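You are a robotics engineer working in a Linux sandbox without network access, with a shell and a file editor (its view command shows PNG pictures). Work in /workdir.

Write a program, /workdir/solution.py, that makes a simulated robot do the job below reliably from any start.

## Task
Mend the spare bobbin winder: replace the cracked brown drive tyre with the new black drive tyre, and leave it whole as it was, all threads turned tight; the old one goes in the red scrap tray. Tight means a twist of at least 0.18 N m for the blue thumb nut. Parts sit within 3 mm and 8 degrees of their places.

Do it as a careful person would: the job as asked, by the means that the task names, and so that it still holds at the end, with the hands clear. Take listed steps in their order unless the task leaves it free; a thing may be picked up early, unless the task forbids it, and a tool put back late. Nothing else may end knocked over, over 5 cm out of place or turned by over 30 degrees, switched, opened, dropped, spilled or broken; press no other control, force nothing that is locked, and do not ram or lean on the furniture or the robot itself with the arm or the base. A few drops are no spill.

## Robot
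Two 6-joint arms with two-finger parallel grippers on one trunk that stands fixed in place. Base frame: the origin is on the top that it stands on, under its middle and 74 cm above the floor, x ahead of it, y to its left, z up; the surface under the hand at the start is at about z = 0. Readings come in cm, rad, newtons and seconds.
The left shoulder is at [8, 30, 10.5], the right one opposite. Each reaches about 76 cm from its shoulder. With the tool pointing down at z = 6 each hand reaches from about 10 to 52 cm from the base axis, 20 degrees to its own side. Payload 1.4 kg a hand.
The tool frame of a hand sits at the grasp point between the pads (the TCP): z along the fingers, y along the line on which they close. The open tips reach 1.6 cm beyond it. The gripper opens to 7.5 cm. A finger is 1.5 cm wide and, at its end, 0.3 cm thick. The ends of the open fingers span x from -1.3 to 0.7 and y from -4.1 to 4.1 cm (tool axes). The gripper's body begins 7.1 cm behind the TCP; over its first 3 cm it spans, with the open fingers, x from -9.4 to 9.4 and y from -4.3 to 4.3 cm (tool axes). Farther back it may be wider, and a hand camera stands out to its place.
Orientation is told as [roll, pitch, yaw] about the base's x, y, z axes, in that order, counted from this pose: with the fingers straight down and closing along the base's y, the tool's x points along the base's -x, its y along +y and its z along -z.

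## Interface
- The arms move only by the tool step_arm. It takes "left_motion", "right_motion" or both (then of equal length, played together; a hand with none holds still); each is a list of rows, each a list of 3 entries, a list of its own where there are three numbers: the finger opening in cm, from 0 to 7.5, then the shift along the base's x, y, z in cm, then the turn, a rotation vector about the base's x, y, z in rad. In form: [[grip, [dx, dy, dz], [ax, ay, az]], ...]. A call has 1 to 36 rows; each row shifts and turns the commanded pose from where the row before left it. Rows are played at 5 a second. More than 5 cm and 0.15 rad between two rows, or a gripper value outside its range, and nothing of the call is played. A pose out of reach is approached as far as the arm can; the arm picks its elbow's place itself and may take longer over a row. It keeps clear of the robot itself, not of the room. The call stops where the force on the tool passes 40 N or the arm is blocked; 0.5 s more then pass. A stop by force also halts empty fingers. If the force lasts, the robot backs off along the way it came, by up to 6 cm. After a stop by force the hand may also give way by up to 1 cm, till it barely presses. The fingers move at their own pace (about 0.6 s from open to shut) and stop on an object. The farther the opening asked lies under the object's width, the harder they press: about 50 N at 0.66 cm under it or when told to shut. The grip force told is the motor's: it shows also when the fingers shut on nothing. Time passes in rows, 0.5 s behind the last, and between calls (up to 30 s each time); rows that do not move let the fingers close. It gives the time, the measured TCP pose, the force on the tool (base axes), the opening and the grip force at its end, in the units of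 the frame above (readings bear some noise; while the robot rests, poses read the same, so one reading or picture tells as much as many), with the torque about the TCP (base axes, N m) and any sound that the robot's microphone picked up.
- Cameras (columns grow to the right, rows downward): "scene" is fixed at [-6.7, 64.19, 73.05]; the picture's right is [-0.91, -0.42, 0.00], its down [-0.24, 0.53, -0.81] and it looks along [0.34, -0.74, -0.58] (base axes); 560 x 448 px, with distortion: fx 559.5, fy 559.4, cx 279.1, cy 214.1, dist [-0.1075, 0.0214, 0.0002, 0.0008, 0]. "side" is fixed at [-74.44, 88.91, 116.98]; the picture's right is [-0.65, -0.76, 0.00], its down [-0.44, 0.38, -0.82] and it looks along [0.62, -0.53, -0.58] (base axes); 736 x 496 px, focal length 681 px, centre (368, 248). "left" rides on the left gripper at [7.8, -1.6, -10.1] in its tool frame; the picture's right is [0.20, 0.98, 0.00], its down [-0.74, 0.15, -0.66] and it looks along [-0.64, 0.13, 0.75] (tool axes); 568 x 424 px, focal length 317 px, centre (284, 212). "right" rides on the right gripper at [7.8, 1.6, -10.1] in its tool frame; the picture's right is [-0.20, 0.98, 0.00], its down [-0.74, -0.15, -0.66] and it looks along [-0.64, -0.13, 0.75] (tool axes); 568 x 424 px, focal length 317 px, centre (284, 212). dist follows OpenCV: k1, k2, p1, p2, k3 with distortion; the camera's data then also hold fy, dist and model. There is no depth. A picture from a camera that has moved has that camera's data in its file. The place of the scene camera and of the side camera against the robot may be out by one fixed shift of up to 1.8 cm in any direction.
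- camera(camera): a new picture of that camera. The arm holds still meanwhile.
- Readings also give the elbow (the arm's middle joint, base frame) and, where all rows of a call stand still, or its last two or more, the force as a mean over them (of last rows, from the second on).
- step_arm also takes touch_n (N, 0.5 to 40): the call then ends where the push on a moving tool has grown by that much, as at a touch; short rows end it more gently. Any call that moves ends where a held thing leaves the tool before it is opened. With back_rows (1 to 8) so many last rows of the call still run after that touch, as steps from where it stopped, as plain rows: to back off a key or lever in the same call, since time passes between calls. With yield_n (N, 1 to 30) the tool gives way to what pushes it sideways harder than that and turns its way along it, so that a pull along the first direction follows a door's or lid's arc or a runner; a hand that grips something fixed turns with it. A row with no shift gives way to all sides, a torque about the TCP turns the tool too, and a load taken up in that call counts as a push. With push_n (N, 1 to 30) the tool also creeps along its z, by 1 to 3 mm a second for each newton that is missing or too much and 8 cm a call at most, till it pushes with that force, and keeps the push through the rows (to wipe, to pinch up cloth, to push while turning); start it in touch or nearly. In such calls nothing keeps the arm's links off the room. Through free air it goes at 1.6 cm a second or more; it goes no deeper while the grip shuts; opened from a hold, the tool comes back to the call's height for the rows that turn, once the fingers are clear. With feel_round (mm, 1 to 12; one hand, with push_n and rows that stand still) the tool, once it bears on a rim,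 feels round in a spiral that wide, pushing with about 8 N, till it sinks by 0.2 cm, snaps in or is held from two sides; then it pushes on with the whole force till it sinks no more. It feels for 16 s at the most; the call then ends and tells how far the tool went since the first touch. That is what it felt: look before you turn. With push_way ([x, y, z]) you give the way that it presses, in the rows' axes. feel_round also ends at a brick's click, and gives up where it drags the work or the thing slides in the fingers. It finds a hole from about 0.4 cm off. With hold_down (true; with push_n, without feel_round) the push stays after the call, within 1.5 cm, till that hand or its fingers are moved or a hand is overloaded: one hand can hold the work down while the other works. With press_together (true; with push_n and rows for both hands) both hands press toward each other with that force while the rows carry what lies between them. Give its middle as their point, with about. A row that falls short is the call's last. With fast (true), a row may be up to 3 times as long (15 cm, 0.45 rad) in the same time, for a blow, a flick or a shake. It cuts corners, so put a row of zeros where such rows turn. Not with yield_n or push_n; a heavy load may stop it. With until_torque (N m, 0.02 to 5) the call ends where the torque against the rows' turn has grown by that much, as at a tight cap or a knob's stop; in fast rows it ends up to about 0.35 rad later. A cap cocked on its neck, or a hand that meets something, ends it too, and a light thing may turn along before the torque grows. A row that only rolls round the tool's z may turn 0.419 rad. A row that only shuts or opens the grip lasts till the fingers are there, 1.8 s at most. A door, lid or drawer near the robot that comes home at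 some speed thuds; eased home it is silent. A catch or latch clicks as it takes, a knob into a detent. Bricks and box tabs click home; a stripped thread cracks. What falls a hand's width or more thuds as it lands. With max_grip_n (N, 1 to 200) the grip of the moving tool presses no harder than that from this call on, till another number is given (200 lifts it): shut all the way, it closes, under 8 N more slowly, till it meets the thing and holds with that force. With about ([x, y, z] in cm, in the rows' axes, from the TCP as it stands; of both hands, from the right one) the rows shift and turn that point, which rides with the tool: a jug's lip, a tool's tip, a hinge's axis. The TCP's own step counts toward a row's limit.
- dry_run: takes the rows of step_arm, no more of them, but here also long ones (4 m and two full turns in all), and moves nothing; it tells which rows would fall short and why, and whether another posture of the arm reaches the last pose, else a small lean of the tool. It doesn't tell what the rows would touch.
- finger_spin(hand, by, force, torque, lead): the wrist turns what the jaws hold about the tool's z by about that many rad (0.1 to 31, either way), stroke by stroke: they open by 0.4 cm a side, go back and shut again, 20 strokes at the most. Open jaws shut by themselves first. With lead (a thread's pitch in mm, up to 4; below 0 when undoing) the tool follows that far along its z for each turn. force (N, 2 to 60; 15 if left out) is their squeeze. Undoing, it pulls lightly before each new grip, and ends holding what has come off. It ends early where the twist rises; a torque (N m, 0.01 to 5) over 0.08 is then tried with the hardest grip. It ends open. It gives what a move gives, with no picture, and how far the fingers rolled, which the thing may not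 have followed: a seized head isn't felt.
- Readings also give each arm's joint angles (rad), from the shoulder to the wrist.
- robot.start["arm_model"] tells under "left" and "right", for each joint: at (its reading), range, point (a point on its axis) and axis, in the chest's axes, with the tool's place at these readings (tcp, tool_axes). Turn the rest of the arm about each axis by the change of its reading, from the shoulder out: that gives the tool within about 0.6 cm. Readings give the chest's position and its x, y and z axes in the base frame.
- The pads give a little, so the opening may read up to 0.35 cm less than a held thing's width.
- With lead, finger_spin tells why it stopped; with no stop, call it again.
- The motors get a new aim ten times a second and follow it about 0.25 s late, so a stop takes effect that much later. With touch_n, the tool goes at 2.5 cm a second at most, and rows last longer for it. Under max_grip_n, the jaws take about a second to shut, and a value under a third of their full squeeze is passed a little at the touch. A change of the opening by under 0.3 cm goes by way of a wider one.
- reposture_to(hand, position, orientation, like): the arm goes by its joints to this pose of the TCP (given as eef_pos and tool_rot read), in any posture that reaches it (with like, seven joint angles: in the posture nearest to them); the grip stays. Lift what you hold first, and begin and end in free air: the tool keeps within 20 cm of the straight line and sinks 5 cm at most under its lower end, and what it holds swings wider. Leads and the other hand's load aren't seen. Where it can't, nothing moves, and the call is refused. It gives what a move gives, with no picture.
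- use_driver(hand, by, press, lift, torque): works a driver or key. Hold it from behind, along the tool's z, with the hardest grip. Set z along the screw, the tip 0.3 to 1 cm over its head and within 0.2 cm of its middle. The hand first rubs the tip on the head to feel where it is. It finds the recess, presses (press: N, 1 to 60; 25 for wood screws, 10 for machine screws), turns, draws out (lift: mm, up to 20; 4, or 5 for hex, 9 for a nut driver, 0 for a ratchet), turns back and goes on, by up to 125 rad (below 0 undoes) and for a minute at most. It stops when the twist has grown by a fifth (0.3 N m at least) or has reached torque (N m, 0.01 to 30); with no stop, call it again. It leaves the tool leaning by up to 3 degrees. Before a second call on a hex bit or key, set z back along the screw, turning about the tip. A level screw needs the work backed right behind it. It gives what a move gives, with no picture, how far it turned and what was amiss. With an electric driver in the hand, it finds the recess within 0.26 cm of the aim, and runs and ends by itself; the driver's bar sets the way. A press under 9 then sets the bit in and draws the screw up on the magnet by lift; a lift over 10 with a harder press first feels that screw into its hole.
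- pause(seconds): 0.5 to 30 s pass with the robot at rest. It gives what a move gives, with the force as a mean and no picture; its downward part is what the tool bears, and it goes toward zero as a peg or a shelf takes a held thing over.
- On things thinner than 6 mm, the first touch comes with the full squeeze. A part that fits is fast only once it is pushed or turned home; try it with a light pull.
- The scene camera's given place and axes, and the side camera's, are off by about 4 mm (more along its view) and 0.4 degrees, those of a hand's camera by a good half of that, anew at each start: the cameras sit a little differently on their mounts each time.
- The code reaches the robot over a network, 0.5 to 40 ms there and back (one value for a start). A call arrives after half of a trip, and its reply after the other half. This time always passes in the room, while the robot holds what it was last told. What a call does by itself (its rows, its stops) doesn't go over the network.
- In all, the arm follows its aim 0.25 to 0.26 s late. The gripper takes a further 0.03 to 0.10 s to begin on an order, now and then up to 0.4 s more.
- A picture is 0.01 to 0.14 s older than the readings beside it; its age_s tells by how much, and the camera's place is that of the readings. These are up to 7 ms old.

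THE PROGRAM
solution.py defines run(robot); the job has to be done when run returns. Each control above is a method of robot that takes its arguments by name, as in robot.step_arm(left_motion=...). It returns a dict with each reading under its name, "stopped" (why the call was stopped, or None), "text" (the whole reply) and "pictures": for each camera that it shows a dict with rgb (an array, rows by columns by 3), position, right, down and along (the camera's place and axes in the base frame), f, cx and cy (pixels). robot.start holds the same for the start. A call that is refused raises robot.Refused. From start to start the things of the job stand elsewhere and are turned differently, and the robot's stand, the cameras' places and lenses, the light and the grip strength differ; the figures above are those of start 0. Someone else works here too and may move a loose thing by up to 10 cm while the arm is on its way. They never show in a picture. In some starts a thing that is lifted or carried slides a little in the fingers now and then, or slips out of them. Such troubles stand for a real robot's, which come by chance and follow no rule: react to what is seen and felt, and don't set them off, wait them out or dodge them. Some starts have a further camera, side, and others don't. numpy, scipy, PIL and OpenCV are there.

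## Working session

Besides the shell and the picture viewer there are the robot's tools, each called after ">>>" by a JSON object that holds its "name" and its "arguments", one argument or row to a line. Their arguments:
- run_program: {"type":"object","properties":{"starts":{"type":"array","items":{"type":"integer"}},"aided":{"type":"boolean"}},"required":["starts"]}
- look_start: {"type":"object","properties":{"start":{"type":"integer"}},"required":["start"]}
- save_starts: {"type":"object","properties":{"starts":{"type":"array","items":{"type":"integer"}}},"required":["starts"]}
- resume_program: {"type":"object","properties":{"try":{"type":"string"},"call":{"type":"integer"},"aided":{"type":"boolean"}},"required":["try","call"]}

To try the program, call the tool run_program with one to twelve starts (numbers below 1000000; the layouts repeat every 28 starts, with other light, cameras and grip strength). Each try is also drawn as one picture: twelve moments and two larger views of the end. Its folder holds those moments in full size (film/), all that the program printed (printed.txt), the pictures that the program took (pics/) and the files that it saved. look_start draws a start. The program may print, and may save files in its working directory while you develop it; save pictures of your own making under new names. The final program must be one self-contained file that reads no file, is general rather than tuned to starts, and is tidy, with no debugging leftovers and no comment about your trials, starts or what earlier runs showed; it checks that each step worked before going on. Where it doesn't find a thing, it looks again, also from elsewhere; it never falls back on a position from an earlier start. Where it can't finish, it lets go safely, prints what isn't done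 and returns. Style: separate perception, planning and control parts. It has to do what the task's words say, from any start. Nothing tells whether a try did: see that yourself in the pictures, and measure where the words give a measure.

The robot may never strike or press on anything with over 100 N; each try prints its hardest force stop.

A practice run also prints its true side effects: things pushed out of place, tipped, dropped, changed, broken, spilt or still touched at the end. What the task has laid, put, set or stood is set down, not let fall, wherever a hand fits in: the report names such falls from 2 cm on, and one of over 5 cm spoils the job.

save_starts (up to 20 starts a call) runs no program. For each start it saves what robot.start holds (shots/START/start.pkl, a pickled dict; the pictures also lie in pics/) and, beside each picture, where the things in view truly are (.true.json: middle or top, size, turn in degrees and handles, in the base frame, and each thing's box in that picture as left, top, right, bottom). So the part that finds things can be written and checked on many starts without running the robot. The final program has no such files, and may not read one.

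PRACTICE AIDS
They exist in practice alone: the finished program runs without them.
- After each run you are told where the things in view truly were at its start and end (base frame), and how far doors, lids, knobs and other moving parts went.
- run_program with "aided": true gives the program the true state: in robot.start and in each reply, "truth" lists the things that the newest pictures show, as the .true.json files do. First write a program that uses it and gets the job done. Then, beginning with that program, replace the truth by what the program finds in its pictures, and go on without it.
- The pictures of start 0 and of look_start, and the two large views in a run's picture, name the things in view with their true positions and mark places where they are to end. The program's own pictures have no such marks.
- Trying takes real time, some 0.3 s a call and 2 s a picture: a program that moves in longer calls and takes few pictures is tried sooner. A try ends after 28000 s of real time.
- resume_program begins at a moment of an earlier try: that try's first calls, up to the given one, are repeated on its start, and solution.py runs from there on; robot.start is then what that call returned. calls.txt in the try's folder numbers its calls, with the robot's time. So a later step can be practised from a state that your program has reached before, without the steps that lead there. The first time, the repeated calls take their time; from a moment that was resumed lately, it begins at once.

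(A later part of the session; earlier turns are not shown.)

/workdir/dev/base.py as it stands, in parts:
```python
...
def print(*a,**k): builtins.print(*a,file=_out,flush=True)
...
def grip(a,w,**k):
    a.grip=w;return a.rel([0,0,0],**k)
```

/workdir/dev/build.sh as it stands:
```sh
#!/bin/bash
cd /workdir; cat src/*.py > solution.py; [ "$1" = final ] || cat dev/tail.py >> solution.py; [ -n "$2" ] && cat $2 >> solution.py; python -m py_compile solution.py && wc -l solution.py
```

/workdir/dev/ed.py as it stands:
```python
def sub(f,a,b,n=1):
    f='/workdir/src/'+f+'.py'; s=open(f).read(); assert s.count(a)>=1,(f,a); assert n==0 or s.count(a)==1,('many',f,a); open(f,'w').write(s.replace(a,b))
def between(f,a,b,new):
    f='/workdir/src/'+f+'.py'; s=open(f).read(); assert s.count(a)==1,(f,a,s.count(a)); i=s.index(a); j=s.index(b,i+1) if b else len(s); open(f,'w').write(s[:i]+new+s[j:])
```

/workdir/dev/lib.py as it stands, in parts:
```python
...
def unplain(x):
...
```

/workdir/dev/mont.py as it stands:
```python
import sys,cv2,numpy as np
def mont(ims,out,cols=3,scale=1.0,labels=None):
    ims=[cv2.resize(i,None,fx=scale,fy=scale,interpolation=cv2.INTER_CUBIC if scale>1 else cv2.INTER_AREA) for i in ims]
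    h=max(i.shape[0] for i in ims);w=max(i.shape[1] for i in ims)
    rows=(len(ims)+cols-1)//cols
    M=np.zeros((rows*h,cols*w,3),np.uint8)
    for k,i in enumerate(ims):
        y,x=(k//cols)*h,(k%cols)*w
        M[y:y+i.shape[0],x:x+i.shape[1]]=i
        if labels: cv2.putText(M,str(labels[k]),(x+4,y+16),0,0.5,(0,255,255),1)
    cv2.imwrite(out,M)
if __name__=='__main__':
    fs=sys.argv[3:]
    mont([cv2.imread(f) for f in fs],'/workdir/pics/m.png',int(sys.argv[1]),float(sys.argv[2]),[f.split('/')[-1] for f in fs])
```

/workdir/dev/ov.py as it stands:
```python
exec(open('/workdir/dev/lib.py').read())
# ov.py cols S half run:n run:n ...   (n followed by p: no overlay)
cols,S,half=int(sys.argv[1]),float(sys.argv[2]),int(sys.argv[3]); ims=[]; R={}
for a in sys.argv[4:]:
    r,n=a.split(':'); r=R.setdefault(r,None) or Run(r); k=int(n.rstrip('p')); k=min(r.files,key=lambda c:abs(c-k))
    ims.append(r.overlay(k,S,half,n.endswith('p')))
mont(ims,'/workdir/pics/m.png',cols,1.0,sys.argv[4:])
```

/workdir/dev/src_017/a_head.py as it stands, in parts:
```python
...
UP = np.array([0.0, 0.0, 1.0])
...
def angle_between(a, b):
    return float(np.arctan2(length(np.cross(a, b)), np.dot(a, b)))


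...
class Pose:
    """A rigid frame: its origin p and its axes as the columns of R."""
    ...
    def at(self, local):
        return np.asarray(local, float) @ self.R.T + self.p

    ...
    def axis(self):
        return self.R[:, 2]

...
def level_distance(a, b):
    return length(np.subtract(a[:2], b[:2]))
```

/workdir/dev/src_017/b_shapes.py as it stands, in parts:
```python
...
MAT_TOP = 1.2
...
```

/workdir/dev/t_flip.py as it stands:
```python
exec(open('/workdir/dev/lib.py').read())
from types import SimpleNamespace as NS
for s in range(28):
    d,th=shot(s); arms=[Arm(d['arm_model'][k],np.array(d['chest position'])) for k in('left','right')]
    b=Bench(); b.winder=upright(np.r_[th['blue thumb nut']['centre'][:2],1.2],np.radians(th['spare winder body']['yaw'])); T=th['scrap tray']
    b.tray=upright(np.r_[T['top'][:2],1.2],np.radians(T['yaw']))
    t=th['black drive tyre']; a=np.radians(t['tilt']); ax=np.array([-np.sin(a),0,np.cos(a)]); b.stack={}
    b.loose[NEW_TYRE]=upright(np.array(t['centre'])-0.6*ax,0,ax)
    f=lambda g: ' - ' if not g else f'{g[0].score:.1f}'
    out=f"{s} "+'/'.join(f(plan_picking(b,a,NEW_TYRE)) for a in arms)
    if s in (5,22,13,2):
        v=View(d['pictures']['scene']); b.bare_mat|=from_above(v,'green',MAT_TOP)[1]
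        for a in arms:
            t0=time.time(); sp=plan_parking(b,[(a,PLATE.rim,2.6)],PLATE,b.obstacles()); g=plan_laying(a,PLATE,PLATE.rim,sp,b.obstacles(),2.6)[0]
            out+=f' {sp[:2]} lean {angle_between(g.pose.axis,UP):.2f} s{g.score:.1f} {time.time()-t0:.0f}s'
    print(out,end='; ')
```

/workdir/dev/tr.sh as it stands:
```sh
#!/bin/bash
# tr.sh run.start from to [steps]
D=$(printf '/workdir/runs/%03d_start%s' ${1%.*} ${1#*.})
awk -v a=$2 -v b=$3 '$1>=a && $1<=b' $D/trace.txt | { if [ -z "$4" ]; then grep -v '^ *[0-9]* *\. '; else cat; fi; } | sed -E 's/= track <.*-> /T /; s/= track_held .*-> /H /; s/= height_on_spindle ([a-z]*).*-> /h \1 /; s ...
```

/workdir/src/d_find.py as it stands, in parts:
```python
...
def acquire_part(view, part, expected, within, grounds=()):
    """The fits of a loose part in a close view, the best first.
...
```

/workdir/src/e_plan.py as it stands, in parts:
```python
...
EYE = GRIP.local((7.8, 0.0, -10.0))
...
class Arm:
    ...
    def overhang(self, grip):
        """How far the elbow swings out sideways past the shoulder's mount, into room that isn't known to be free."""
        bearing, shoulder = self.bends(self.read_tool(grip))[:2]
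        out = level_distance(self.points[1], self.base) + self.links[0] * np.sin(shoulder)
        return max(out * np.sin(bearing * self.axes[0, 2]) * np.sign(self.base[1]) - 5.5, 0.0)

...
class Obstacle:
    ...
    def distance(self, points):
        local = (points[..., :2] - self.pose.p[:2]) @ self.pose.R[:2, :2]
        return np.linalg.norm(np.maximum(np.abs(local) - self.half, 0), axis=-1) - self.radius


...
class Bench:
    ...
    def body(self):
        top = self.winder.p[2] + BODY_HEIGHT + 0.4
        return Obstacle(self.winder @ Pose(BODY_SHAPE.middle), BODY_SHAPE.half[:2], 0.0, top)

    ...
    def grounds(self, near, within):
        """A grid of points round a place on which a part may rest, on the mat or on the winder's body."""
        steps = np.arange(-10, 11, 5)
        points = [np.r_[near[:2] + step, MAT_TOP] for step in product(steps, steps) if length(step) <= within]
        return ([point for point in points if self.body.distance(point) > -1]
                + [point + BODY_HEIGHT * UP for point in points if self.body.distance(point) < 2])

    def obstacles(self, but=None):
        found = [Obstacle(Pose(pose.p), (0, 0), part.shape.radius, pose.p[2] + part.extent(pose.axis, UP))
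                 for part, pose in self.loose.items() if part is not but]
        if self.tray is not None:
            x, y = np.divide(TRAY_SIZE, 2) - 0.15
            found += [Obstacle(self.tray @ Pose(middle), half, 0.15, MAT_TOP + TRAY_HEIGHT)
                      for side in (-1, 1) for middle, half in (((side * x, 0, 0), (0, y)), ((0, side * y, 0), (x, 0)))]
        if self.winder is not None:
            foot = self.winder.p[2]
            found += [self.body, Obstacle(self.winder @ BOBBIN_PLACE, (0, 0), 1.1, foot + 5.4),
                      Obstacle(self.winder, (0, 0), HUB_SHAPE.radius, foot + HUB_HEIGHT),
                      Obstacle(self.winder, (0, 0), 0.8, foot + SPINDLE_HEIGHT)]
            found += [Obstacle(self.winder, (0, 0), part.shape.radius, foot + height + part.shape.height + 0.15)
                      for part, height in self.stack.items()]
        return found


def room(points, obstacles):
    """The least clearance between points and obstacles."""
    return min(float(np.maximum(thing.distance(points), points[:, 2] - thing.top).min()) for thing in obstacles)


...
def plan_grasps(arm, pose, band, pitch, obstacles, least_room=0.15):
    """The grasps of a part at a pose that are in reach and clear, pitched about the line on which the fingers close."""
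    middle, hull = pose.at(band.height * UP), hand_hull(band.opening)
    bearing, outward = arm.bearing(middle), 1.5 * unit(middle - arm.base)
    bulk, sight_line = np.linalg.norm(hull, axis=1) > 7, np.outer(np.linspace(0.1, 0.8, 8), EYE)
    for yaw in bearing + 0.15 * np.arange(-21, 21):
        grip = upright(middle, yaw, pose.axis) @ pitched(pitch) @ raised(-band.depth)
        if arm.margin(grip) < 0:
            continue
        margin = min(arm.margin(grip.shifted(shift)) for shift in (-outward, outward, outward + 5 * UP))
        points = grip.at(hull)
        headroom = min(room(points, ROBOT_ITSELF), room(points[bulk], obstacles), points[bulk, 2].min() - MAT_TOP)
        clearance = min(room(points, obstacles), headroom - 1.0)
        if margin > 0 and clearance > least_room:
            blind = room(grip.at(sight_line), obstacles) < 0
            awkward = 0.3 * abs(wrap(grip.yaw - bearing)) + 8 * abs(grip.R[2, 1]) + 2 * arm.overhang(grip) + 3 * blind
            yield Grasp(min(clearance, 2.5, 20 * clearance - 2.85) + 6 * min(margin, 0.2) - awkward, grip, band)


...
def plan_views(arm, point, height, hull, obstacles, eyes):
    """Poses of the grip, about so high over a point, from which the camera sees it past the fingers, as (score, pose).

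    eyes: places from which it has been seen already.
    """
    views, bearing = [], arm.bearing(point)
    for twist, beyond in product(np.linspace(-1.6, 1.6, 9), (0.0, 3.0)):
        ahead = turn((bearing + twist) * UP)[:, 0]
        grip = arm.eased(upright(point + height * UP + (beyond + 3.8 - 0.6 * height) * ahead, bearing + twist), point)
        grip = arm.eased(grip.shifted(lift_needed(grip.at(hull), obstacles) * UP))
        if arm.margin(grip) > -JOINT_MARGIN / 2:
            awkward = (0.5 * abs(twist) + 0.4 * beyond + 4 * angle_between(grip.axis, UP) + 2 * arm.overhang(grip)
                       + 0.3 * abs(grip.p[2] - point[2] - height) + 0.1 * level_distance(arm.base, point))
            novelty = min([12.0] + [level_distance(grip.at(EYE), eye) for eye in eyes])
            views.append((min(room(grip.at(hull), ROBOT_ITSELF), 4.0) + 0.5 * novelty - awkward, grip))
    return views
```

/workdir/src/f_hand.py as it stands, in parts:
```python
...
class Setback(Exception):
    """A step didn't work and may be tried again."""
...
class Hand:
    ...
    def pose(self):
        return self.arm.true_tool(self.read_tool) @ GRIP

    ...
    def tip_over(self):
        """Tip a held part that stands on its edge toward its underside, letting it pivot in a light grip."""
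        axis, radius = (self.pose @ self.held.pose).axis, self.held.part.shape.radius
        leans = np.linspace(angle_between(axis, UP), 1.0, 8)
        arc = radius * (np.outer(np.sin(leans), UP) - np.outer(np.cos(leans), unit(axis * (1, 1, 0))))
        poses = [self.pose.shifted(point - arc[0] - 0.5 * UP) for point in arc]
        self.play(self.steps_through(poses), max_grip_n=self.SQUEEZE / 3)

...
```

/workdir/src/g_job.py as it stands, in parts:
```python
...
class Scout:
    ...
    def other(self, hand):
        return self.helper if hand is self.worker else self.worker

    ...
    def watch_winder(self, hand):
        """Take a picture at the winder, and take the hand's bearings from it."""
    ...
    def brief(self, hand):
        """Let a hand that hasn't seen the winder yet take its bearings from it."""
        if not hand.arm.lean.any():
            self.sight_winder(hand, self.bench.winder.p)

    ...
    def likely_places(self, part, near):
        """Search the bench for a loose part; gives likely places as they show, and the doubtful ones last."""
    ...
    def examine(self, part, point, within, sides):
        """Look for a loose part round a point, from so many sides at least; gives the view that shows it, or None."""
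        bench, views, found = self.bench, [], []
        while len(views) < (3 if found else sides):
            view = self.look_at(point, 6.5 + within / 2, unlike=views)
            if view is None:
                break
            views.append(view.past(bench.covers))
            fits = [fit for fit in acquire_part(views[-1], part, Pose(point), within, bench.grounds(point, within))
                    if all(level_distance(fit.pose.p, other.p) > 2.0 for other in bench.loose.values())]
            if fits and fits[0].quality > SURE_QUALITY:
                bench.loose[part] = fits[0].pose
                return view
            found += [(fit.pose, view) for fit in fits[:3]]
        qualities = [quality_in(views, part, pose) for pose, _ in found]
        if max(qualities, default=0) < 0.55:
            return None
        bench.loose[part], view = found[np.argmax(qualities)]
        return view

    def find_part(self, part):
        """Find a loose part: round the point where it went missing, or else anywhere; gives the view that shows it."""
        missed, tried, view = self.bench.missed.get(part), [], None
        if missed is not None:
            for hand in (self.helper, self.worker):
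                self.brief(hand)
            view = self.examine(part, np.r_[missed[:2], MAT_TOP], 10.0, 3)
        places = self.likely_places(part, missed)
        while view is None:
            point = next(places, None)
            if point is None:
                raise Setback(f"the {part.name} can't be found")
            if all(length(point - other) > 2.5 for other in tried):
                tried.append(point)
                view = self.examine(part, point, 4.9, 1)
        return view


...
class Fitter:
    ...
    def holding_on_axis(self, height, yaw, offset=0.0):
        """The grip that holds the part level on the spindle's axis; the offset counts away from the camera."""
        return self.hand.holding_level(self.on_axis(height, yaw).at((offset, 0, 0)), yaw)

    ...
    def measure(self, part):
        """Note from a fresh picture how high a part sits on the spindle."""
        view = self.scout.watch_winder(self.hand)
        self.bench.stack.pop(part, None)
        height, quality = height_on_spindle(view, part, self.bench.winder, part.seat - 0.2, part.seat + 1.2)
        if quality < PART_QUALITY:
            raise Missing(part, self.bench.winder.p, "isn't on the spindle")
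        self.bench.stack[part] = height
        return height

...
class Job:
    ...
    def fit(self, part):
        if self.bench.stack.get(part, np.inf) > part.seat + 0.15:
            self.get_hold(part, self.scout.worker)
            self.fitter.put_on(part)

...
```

```bash
cd /workdir && cp -r src dev/src_020; for r in 14 22; do echo == $r; grep -B3 -A8 "> tip_over" runs/020_start$r/trace.txt | grep "TRUE pl\|tip_over" | tr -s ' ' | cut -c1-60 | tr '\n' ';' | cut -c1-1500; echo; done;  grep "DROP\|SETBACK" runs/020_start14/trace.txt | grep -v "plate isn't on" | tr -s ' ' | cut -c1-100;  grep "DROP\|SETBACK" runs/020_start25/trace.txt | grep -v measure | tr -s ' ' | cut -c1-100
```

```text
== 14
 504 TRUE pl[21.4,-7.3,3.5]y-74.0t95; 504 > tip_over L; 505 TRUE pl[20.5,-7.5,3.5]y-88.0t88; 507 TRUE pl[23.1,-6.9,1.9]y13.0t180; 539 TRUE pl[21.5,-7.2,3.4]y-161.0t99; 539 > tip_over L; 540 TRUE pl[21.1,-7.3,3.5]y-70.0t90; 541 TRUE pl[21.1,-7.2,3.5]y-64.0t90; 542 TRUE pl[23.5,-6.3,1.9]y-152.0t180; 575 TRUE pl[22.6,-9.7,3.4]y49.0t99; 575 > tip_over L; 576 TRUE pl[22.0,-9.6,3.5]y108.0t87; 578 TRUE pl[24.5,-9.1,1.9]y22.0t180; 614 TRUE pl[22.5,-9.8,3.4]y-92.0t99; 614 > tip_over L; 615 TRUE pl[21.6,-9.9,3.5]y-86.0t89; 616 TRUE pl[21.5,-9.9,3.5]y-86.0t89; 617 TRUE pl[23.9,-9.6,1.9]y-101.0t180; 650 TRUE pl[21.5,-7.3,3.4]y102.0t102; 650 > tip_over L; 651 TRUE pl[21.4,-7.1,3.3]y104.0t104; 652 TRUE pl[21.4,-7.1,3.3]y104.0t103; 653 TRUE pl[23.2,-6.7,1.9]y120.0t180; 684 TRUE pl[21.5,-7.4,3.4]y-79.0t95 co[37.2,4.5,1.8]y-61.0t; 684 > tip_over L; 685 TRUE pl[21.0,-7.3,3.5]y-79.0t84 co[37.1,4.5,1.8]y-61.0t; 686 TRUE pl[21.0,-7.4,3.5]y-79.0t84; 687 TRUE pl[23.7,-7.0,1.9]y-52.0t180; 718 TRUE pl[21.3,-7.2,3.4]y102.0t95; 718 > tip_over L; 719 TRUE pl[20.7,-7.4,3.6]y94.0t80; 720 TRUE pl[20.7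,-7.5,3.6]y94.0t79; 721 TRUE pl[23.6,-7.4,1.9]y111.0t180; 754 TRUE pl[21.3,-7.5,3.4]y-78.0t94; 754 > tip_over L; 755 TRUE pl[20.5,-7.5,3.6]y-79.0t73; 757 TRUE pl[18.1,-8.3,1.9]y-88.0t0;

== 22

 177 DROP plate at row 9/16
 181 ! SETBACK in travel: the clamp plate slipped out of the fingers
 202 ! SETBACK in hover_over: the clamp plate isn't where it was
 262 DROP brown at row 3/15
 266 ! SETBACK in travel: the cracked brown tyre slipped out of the fingers
 271 ! SETBACK in measure: the cracked brown tyre isn't on the spindle
 436 DROP plate at row 9/16
 440 ! SETBACK in travel: the clamp plate slipped out of the fingers
 468 ! SETBACK in pick_up: the clamp plate isn't between the fingers
 618 ! SETBACK in get_hold: the left hand gets no proper hold of the clamp plate
 758 ! SETBACK in get_hold: the left hand gets no proper hold of the clamp plate
 852 DROP nut at row 13/18
 856 ! SETBACK in travel: the blue thumb nut slipped out of the fingers
 861 ! SETBACK in measure: the blue thumb nut isn't on the spindle
 898 ! SETBACK in pick_up: the blue thumb nut isn't between the fingers
 903 ! SETBACK in measure: the blue thumb nut isn't on the spindle
 994 ! SETBACK in centre_over: the winder isn't where it was
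1049 ! SETBACK in measure: the blue thumb nut isn't on the spindle
1054 ! SETBACK in measure: the blue thumb nut isn't on the spindle
 167 DROP nut at row 13/15
 171 ! SETBACK in travel: the blue thumb nut slipped out of the fingers
 259 DROP plate at row 1/11
 263 ! SETBACK in travel: the clamp plate slipped out of the fingers
 383 DROP plate at row 10/12
 387 ! SETBACK in travel: the clamp plate slipped out of the fingers
 473 ! SETBACK in find_part: the clamp plate can't be found
 556 ! SETBACK in find_part: the clamp plate can't be found
 634 ! SETBACK in find_part: the clamp plate can't be found
 721 ! SETBACK in find_part: the clamp plate can't be found
 817 ! SETBACK in pick_up: the clamp plate isn't between the fingers
```

```bash
cd /workdir && W=140 dev/tr.sh 20.14 503 507 s; W=140 dev/tr.sh 20.14 718 721 s; W=120 dev/tr.sh 20.14 985 995; W=120 dev/tr.sh 20.14 1040 1062 | grep -v "look_at\|trav\|spot_"; python dev/ov.py 3 2 110 20.14:994 20.14:1049 20.25:392p
```

```text
 503 . L 1r g.0 d[.00,.00,-.35] r[.00,.00,.00] -> [20.08,-8.14,4.62] [.03,.72,-3.00] F[0, 0, 2] T[.02,.06,.02] w4.52/26 
 504 . L 1r g.0 d[.00,.00,-.35] r[.00,.00,.00] -> [20.10,-8.14,4.59] [.03,.73,-3.00] F[0, 1, 2] T[.02,.04,-.01] w4.52/26 
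 504 TRUE pl[21.4,-7.3,3.5]y-74.0t95
 504 < feel_along True
 504 > tip_over L
 505 . L 8r g.0 d[-1.55,-.41,.13] r[-.00,.00,-.00] {'max_grip_n': 10.0} -> [19.09,-8.23,4.62] [.03,.74,-3.00] F[1, 2, 0] T[-.01,-.04,-.04] w
 505 TRUE pl[20.5,-7.5,3.5]y-88.0t88
 506 . L 1r g.0 d[.70,.11,1.13] r[.00,-.02,-.01] -> [19.22,-8.25,4.65] [.02,.75,-3.01] F[0, 1, -1] T[-.04,.01,-.01] w4.55/14 
 507 . L 1r g5.8 d[.00,.00,.00] r[.00,.00,.00] -> [19.22,-8.15,4.70] [.01,.75,-3.02] F[1, 1, -1] T[-.03,.05,.01] w5.75/0 
 507 TRUE pl[23.1,-6.9,1.9]y13.0t180
 718 . L 1r g.0 d[.00,.00,-.35] r[.00,.00,.00] -> [20.20,-8.03,4.59] [.01,.73,-3.00] F[-1, 0, 2] T[.06,.08,.05] w4.50/28 
 718 TRUE pl[21.3,-7.2,3.4]y102.0t95
 718 < feel_along True
 718 > tip_over L
 719 . L 8r g.0 d[-1.73,-.40,-.50] r[-.01,-.00,.00] {'max_grip_n': 10.0} -> [19.36,-8.23,4.51] [.01,.78,-3.00] F[1, 2, 2] T[.01,.02,.02] w4.
 719 TRUE pl[20.7,-7.4,3.6]y94.0t80
 720 . L 1r g.0 d[.81,.08,1.03] r[.00,-.05,-.01] -> [19.48,-8.27,4.56] [.01,.78,-2.99] F[0, 0, 1] T[-.01,.04,.00] w4.50/10 
 720 TRUE pl[20.7,-7.5,3.6]y94.0t79
 721 . L 1r g5.7 d[.00,.00,.00] r[.00,.00,.00] -> [19.48,-8.21,4.35] [.00,.79,-3.00] F[1, 2, 1] T[.00,.03,.02] w5.69/0 
 721 TRUE pl[23.6,-7.4,1.9]y111.0t180
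 985 H <-.29,.01,.53 y.33 a.398,-.012>q.71n80
 985 T <23.44,5.71,1.18 y-1.07 a.001,-.000>q.75n419
 985 > screw L -3.40
 986 TRUE nut[22.7,5.7,10.7]y-158.0t176
 986 < screw True
 986 > is_loose 
 987 TRUE W[24.7,3.8,5.6]y-59.0t0 nut[22.7,5.7,10.7]y-159.0t174
 988 TRUE nut[22.2,6.2,11.1]y-159.0t172
 989 TRUE nut[21.7,6.6,11.1]y-159.0t171
 990 H <-.27,-.00,.50 y.33 a.403,-.013>q.72n80
 990 T <23.84,4.58,1.39 y-1.05 a-.033,.048>q.76n459
 990 < is_loose True
 991 TRUE W[24.8,3.8,5.6]y-59.0t0 co[23.7,5.7,8.6]y-65.0t0 nut[22.1,4.5,10.0]y36.0t177
 991 > centre_over 9.00 .75 .10 -.14
 992 H <-.28,-.01,.50 y.33 a.405,-.014>q.65n79
 992 T <23.48,6.12,1.29 y-1.06 a.026,-.045>q.81n361
 993 TRUE W[25.5,4.2,6.1]y-59.0t11 new[24.5,6.2,6.6]y-1.0t11 pl[24.7,6.3,7.9]y-74.0t11 co[24.9,6.4,9.1]y-65.0t11 nut[23.
 994 TRUE co[24.9,6.5,9.1]y-65.0t11 nut[23.4,5.4,10.6]y35.0t177
 994 H <-.30,.01,.52 y.33 a.406,-.015>q.71n80
 994 T <23.64,5.62,1.42 y-1.02 a-.003,-.005>q.34n408
 994 ! SETBACK in centre_over: the winder isn't where it was
 994 > recover nut
 994 > find_winder 
 994 > sight_winder L [23.72,5.70,1.20]
 994 > look_at [23.72,5.70,7.20] 7.00 L
 995 TRUE W[25.6,4.3,6.2]y-59.0t12 new[24.6,6.3,6.6]y-1.0t12 pl[24.8,6.4,7.9]y-74.0t12 co[25.1,6.6,9.1]y-65.0t12 nut[23.
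1041 < feel_along True
1042 H <-.73,-.05,.33 y.66 a.127,.001>q.54n88
1042 T <23.70,5.56,1.18 y-1.06 a-.003,.003>q.79n435
1042 > screw L -3.40
1043 TRUE pl[23.7,5.7,7.3]y-73.0t0 nut[23.1,5.9,10.8]y159.0t174
1043 < screw True
1043 > is_loose 
1044 TRUE nut[23.1,5.9,10.8]y158.0t173
1045 TRUE nut[23.2,6.0,10.8]y158.0t173
1045 < is_loose False
1045 > regrip 1
1046 TRUE nut[23.3,6.0,10.7]y159.0t172
1047 TRUE nut[16.3,8.9,2.0]y-125.0t0
1048 > measure nut
1049 T <23.51,5.50,1.26 y-1.07 a-.001,.002>q.65n574
1049 h nut (8.62,.00)
1049 ! SETBACK in measure: the blue thumb nut isn't on the spindle
1049 > recover nut
1049 > find_winder 
1049 > sight_winder L [23.50,5.52,1.20]
1052 = acquire_winder [26.59,.51,1.20] -> <25.84,1.58,1.47 y2.07 a.054,.065>q.44n536 [.9s]
1052 = acquire_winder [24.41,4.29,1.20] -> <24.06,5.13,1.19 y-1.07 a-.017,.012>q.82n552 [.9s]
1052 = acquire_winder [23.50,5.52,1.20] -> <24.06,5.13,1.19 y-1.07 a-.017,.012>q.82n552 [1.1s]
1052 < sight_winder True
1052 > look_on_spindle nut
1052 > hover -.95
1053 > measure nut
1054 T <23.90,5.31,1.22 y-1.06 a-.002,-.001>q.83n542
1054 h nut (9.07,.00)
1054 ! SETBACK in measure: the blue thumb nut isn't on the spindle
1055 = acquire_part nut <23.88,5.30,9.20 y-1.06> 1.00 -> () [.6s]
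1055 > do_up nut
1055 > get_hold nut L
1055 > fetch nut L
1055 > find_part nut
1055 > examine nut [23.50,5.52,1.20] 10.00 3
1058 = acquire_part nut <23.50,5.52,1.20 y.00> 10.00 -> () [4.2s]
1061 = acquire_part nut <23.50,5.52,1.20 y.00> 10.00 -> (<16.65,8.97,1.63 y.00 a.010,-.001>q.84n115)
1061 > picker nut L
1061 > feasible L
1062 < feasible <16.65,8.97,1.73 y-.65>s1.9b3.15
1062 < picker L
1062 > pick_up L nut
1062 > hover_over L nut
1062 > feasible L
```

View /workdir/pics/m.png

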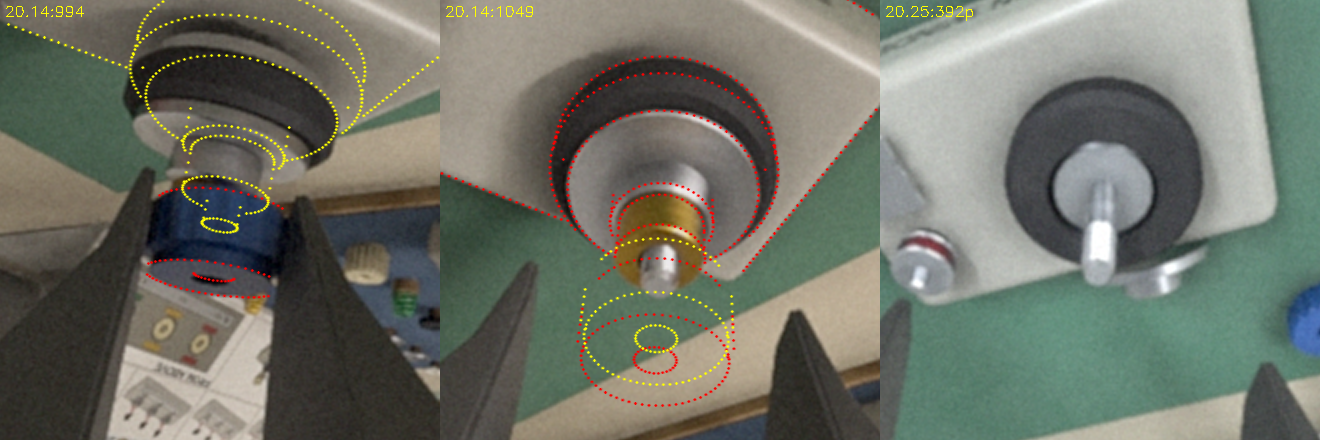

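```bash
cd /workdir && for d in runs/01[389]_* runs/020*; do grep -o "nut\[[^ ]*" $d/trace.txt | tail -1 | grep -v "t[0-3]$" | sed "s|^|$d |"; done; python - <<'EOF'
exec(open('/workdir/dev/lib.py').read())
for d in sorted(glob.glob('/workdir/runs/01[12567]_*')):
    log=pickle.load(open(d+'/log.pkl','rb')); m={}
    for e in log:
        if e['kind']=='track_held':
            a=e['args'][0][1][1]; f=unplain(e['result']); p=abs(np.arctan2(f.pose.axis[0],f.pose.axis[2]))
            if f.quality>.45 and p>0.12 and p>m.get(a,(0,))[0]: m[a]=(round(float(p),2),e['n'])
    if m: print(d[-12:],m)
EOF
W=200 dev/tr.sh 20.25 392 425 | grep "acquire_p\|> look_at\|> trav\|TRUE\|examine" | cut -c1-190
```

```text
runs/013_start117 nut[40.5,13.0,2.8]y-84.0t90
runs/013_start118 nut[32.1,-12.0,2.8]y-69.0t90
runs/013_start125 nut[36.5,5.2,2.8]y-109.0t90
runs/019_start7 nut[41.0,7.6,2.0]y-27.0t180
/011_start53 {'PLATE': (0.38, 273)}
/011_start60 {'NEW_TYRE': (0.18, 230)}
012_start101 {'NEW_TYRE': (0.84, 216)}
/012_start94 {'PLATE': (0.19, 356)}
/015_start48 {'NEW_TYRE': (0.42, 221)}
016_start126 {'NEW_TYRE': (0.42, 269)}
016_start157 {'NEW_TYRE': (0.82, 288)}
017_start126 {'NEW_TYRE': (0.42, 273)}
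 393 = acquire_part plate <34.59,4.40,9.20 y-1.76> 1.00 -> () [1.1s]
 393 > examine plate [34.80,3.95,1.20] 10.00 3
 393 > look_at [34.80,3.95,1.20] 11.50
 396 = acquire_part plate <34.80,3.95,1.20 y.00> 10.00 -> () [7.1s]
 396 > look_at [34.80,3.95,1.20] 11.50
 399 = acquire_part plate <34.80,3.95,1.20 y.00> 10.00 -> (<39.11,1.38,1.28 y-.00 a.027,-.064>q.48n108) [7.0s]
 399 > look_at [34.80,3.95,1.20] 11.50
 403 = acquire_part plate <34.80,3.95,1.20 y.00> 10.00 -> () [7.0s]
 403 > look_at [34.80,3.95,1.20] 13.50
 410 > look_at [34.00,.00,1.20] 13.50
 413 > look_at [34.00,14.00,1.20] 13.50
 417 > look_at [18.00,.00,1.20] 13.50
 421 > look_at [34.00,-14.00,1.20] 13.50
 424 > look_at [18.00,14.00,1.20] 13.50
```

```bash
cd /workdir && W=150 dev/tr.sh 20.25 795 817 s | grep -v "spot_part\|> feas" | cut -c1-150; grep "TRUE.*pl\[" runs/020_start25/trace.txt | tail -3;  W=150 dev/tr.sh 11.53 268 280 | grep "H <\|TRUE\|>" | cut -c1-100
```

```text
 795 . L 19r g7.5 d[-1.50,-24.54,.06] r[-.02,-.23,-.23] -> [38.28,5.38,12.00] [-.03,-.20,-.23] F[2, 0, 1] T[.01,.02,.00] w7.49/0 
 796 = acquire_part plate <40.20,4.80,1.20 y.00> 4.90 ([40.20,4.80,1.20],[40.20,4.80,4.35]) -> (<40.45,2.94,1.31 y.00 a.080,-.014>q.47n125,<40.42,2.94
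 796 > look_at [40.20,4.80,1.20] 8.95
 798 . L 16r g7.5 d[2.59,1.49,.00] r[-.06,-.05,-1.60] -> [40.77,6.72,12.07] [-.01,-.26,-1.84] F[2, 0, 2] T[.01,.04,.00] w7.49/0 
 799 = acquire_part plate <40.20,4.80,1.20 y.00> 4.90 ([40.20,4.80,1.20],[40.20,4.80,4.35]) -> (<39.16,3.35,3.19 y.06 a.909,-.187>q.62n208,<39.16,3.35
 799 > look_at [40.20,4.80,1.20] 8.95
 800 . L 18r g7.5 d[-1.13,22.99,-.40] r[.24,.29,1.82] -> [39.57,29.53,11.81] [-.04,.02,-.00] F[-2, 0, 0] T[.01,-.03,-.02] w7.49/0 
 802 . R 24r g7.5 d[-.09,32.62,.39] r[.18,-.32,1.18] -> [38.71,2.12,12.64] [.03,-.27,1.19] F[-1, -2, -1] T[.01,.00,-.01] w7.51/0 
 803 = acquire_part plate <40.20,4.80,1.20 y.00> 4.90 ([40.20,4.80,1.20],[40.20,4.80,4.35]) -> (<39.32,3.19,3.48 y.02 a-.883,.250 DOWN>q.66n164,<39.32
 803 > picker plate L
 804 . R 24r g7.5 d[.64,-32.41,.12] r[-.15,.29,-1.18] -> [39.51,-29.74,12.99] [.05,-.01,.01] F[2, 1, 2] T[-.03,.04,.02] w7.51/0 
 805 < feasible <39.16,3.21,2.83 y-.29 a.032,.035>s-25.1b4.6
 806 < feasible <39.19,3.30,2.83 y-.22 a-.011,-.128>s-26.1b4.6
 806 < picker L
 806 > pick_up L plate
 806 > hover_over L plate
 807 < feasible <39.16,3.21,2.83 y-.29 a.032,.035>s-25.1b4.6
 807 > travel L <39.31,3.36,7.32 y-.29 a.032,.035>
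 808 . L 21r g7.5 d[-.74,-26.21,-2.60] r[-.07,-.21,-.28] -> [39.04,3.59,9.40] [-.08,-.19,-.27] F[2, -2, 2] T[.05,.03,-.02] w7.49/0 
 809 T <34.55,4.15,1.25 y-1.76 a-.009,-.004>q.82n338
 809 = acquire_part plate <39.32,3.19,3.49 y.02 a-.883,.249 DOWN> 12.00 -> (<38.83,3.02,4.01 y.04 a-.898,.241 DOWN>q.70n89) [.7s]
 809 < hover_over <39.16,3.21,2.83 y-.29 a.032,.035>s-25.1b4.6
 810 . L 1r g6.8 d[.00,.00,.00] r[.00,.00,.00] -> [38.98,3.64,9.15] [-.08,-.18,-.27] F[1, 0, 0] T[.00,.01,-.01] w6.77/0 
 811 . L 2r g6.8 d[-.56,-.25,-.63] r[.01,-.01,-.00] -> [38.38,3.34,8.18] [-.07,-.18,-.28] F[2, -2, 1] T[-.01,.05,-.02] w6.77/0 
 812 T <34.42,4.14,1.26 y-1.76 a.003,-.001>q.81n384
 812 T <38.73,3.07,3.95 y.03 a-.898,.242 DOWN>q.63n62
 813 . L 2r g6.8 d[-.20,.00,-3.36] r[.01,.01,-.00] -> [38.23,3.37,6.34] [-.07,-.19,-.28] F[1, -2, 7] T[.23,-.02,.05] w6.77/0 
 813 > feel_along L [-.03,-.03,-1.00] 1.41
 814 . L 1r g6.8 d[.00,-.04,-.26] r[-.00,-.00,.00] -> [38.22,3.38,6.33] [-.07,-.20,-.28] F[0, -1, 8] T[.30,-.02,.07] w6.75/0 
 815 . L 1r g6.8 d[-.01,-.01,-.35] r[.00,.00,.00] -> [38.19,3.37,6.29] [-.07,-.20,-.28] F[1, -1, 10] T[.37,.01,-.01] w6.75/0 
 815 < feel_along True
 816 . L 1r g6.8 d[.21,.04,1.31] r[-.01,-.02,-.00] -> [38.27,3.48,6.36] [-.07,-.21,-.28] F[1, -1, 3] T[.12,.03,.05] w6.77/0 
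 817 T <34.48,4.18,1.13 y-1.76 a.005,-.001>q.81n420
 817 T <38.70,3.16,3.92 y.03 a-.898,.242 DOWN>q.75n20
 817 ! SETBACK in pick_up: the clamp plate isn't between the fingers
 817 < attempt False
 817 > stand_clear 
 294      TRUE pl[44.2,1.6,1.9]y-94.0t0
 382       TRUE pl[44.0,1.7,3.4]y-94.0t0
 384       TRUE new[34.4,4.0,6.0]y-89.0t0 pl[39.7,2.8,3.5]y-82.0t67
 270 T <36.19,-13.79,1.44 y.00 a-.023,.016>q.88n142
 270 > close_on L plate <36.19,-13.79,1.44 y.00 a-.023,.016> 30.00
 272 TRUE pl[35.5,-13.7,2.7]y-114.0t2
 273 H <-.14,.02,-.69 y.52 a.367,.000>q.89n123
 273 > park L
 273 = plan_parking brown -> [25.20,3.00,1.20] [5.0s]
 273 = plan_parking plate -> [45.60,1.80,1.20] [1.3s]
 273 > carry_over L [45.60,1.80,1.20]
 273 > feasible L
 274 TRUE pl[35.5,-13.7,2.8]y-114.0t1
 274 < feasible <45.60,1.80,1.82 y-1.52 a-.019,.366>
 274 > travel L <45.57,1.92,5.39 y-1.52 a-.019,.366>
 275 TRUE pl[45.6,1.5,5.9]y-171.0t0
 276 TRUE pl[45.6,1.6,5.9]y-171.0t0
 276 H <-.07,-.01,-.74 y.53 a.370,-.013>q.73n121
 276 > set_down L [45.60,1.80,1.20]
 277 TRUE pl[45.6,1.9,3.0]y-171.0t1
 277 > feel_along L [-.00,-.00,-1.00] 3.20
 278 TRUE pl[45.5,1.9,2.2]y-171.0t1
 279 TRUE pl[45.6,1.9,2.0]y-171.0t1
```

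```bash
cd /workdir && cat > /tmp/e.py <<'EOF'
exec(open('/workdir/dev/ed.py').read())
sub('f_hand',"1.0, 8)","0.75, 8)")
sub('f_hand',"- 0.5 * UP) for point in arc]","- 1.0 * UP) for point in arc]")
sub('e_plan','''            awkward = (0.5 * abs(twist) + 0.4 * beyond + 4 * angle_between(grip.axis, UP) + 2 * arm.overhang(grip)
                       + 0.3 * abs(grip.p[2] - point[2] - height) + 0.1 * level_distance(arm.base, point))
''','''            blind = room(np.linspace(point + UP, grip.at(EYE), 20), obstacles) <= 0
            awkward = (0.5 * abs(twist) + 0.4 * beyond + 4 * angle_between(grip.axis, UP) + 2 * arm.overhang(grip)
                       + 0.3 * abs(grip.p[2] - point[2] - height) + 0.1 * level_distance(arm.base, point) + 6 * blind)
''')
sub('e_plan',"blind = room(grip.at(sight_line), obstacles) < 0","blind = room(grip.at(sight_line), obstacles) <= 0")
sub('e_plan','''    def obstacles(self, but=None):
''','''    def nooks(self, near):
        """Points close beside the winder's body, which may hide what lies there; the nearest to a place first."""
        shares = [(x, y) for x in (-0.6, 0.0, 0.6) for y in (-1, 1)] + [(-1, 0), (1, 0)]
        points = [np.r_[self.body.pose.at(np.r_[share * (self.body.half + 1.0), 0])[:2], MAT_TOP] for share in shares]
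        return sorted(points, key=lambda point: level_distance(point, near))

    def admits(self, part, pose):
        """Whether a part could lie at a pose: not where another one lies, nor inside the winder's body."""
        return (all(level_distance(pose.p, other.p) > 2.0 for other in self.loose.values())
                and room(pose.at([2 * part.middle]), [self.body]) > 0)

    def obstacles(self, but=None):
''')
sub('g_job','''            fits = [fit for fit in acquire_part(views[-1], part, Pose(point), within, bench.grounds(point, within))
                    if all(level_distance(fit.pose.p, other.p) > 2.0 for other in bench.loose.values())]
''','''            fits = acquire_part(views[-1], part, Pose(point), within, bench.grounds(point, within))
            fits = [fit for fit in fits if bench.admits(part, fit.pose)]
''')
between('g_job','        missed, tried, view = self.bench.missed','        while view is None:','''        missed, tried, view = self.bench.missed.get(part), [], None
        places = self.likely_places(part, missed)
        if missed is not None:
            for hand in (self.helper, self.worker):
                self.brief(hand)
            view = self.examine(part, np.r_[missed[:2], MAT_TOP], 10.0, 2)
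            places = chain(self.bench.nooks(missed)[:5], places)
''')
sub('g_job','''            self.scout.watch_winder(self.hand)
            return self.holding_on_axis(height, yaw, offset)
''','''            self.scout.watch_winder(self.hand)
            if abs(self.hand.held.pitch) > 0.3:
                raise Setback(f"the {self.hand.held.part.name} has shifted in the fingers")
            return self.holding_on_axis(height, yaw, offset)
''')
EOF
python /tmp/e.py; dev/build.sh dev dev/x_drop.py;  python dev/t_flip.py
```

```text
2227 solution.py
0 0.8/0.8; 1 3.0/3.4; 2 2.4/3.4 [25.2  9. ] lean 0.96 s-14.8 7s [25.2 -4.2] lean 0.82 s-14.8 7s; 3 2.9/3.0; 4 1.3/3.5; 5 3.5/3.2 [22.8 -4.2] lean 0.96 s-14.8 5s [22.8 -4.2] lean 0.96 s-14.8 6s; 6 3.7/3.7; 7 3.5/3.7; 8 3.7/3.5; 9 3.7/3.7; 10 3.7/3.7; 11 3.7/3.5; 12 3.7/3.5; 13 2.0/2.1 [43.2  7.8] lean 0.96 s-14.8 4s [38.4 -6.6] lean 0.96 s-14.8 4s; 14 -2.7/-3.3; 15 -0.3/0.2; 16 1.1/3.7; 17 -3.4/-4.0; 18 2.0/3.5; 19 3.4/3.7; 20 1.4/1.8; 21 2.0/1.8; 22 3.7/3.7 [28.8 -6.6] lean 0.96 s-14.9 5s [ 31.2 -13.8] lean 0.96 s-14.8 6s; 23 3.6/1.9; 24 3.5/2.3; 25 2.7/1.8; 26 0.0/-0.2; 27 -0.5/-0.5; 
```

```bash
cd /workdir && cat > /tmp/e.py <<'EOF'
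exec(open('/workdir/dev/ed.py').read())
sub('e_plan','''        local = (points[..., :2] - self.pose.p[:2]) @ self.pose.R[:2, :2]
        return np.linalg.norm(np.maximum(np.abs(local) - self.half, 0), axis=-1) - self.radius
''','''        """Level distance of points from its side; below 0 inside it."""
        beyond = np.abs((points[..., :2] - self.pose.p[:2]) @ self.pose.R[:2, :2]) - self.half
        return np.linalg.norm(np.maximum(beyond, 0), axis=-1) + np.minimum(beyond.max(-1), 0) - self.radius
''')
sub('e_plan',"obstacles) <= 0","obstacles) < 0",0)
EOF
python /tmp/e.py; dev/build.sh dev dev/x_drop.py;  python dev/t_flip.py
```

```text
2228 solution.py
0 0.8/0.8; 1 3.0/3.4; 2 2.4/3.4 [25.2  9. ] lean 0.96 s-14.8 6s [25.2 -4.2] lean 0.82 s-14.8 7s; 3 2.9/3.0; 4 1.3/3.5; 5 3.5/3.2 [22.8 -4.2] lean 0.96 s-14.8 6s [22.8 -4.2] lean 0.96 s-14.8 7s; 6 3.7/3.7; 7 3.5/3.7; 8 3.7/3.5; 9 3.7/3.7; 10 3.7/3.7; 11 3.7/3.5; 12 3.7/3.5; 13 2.0/2.1 [43.2  7.8] lean 0.96 s-14.8 6s [38.4 -6.6] lean 0.96 s-14.8 7s; 14 -2.7/-3.3; 15 -0.3/0.2; 16 1.1/3.7; 17 -3.4/-4.0; 18 2.0/3.5; 19 3.4/3.7; 20 1.4/1.8; 21 2.0/1.8; 22 3.7/3.7 [28.8 -6.6] lean 0.96 s-14.9 6s [ 31.2 -13.8] lean 0.96 s-14.8 7s; 23 3.6/1.9; 24 3.5/2.3; 25 2.7/1.8; 26 0.0/-0.2; 27 -0.5/-0.5; 
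```

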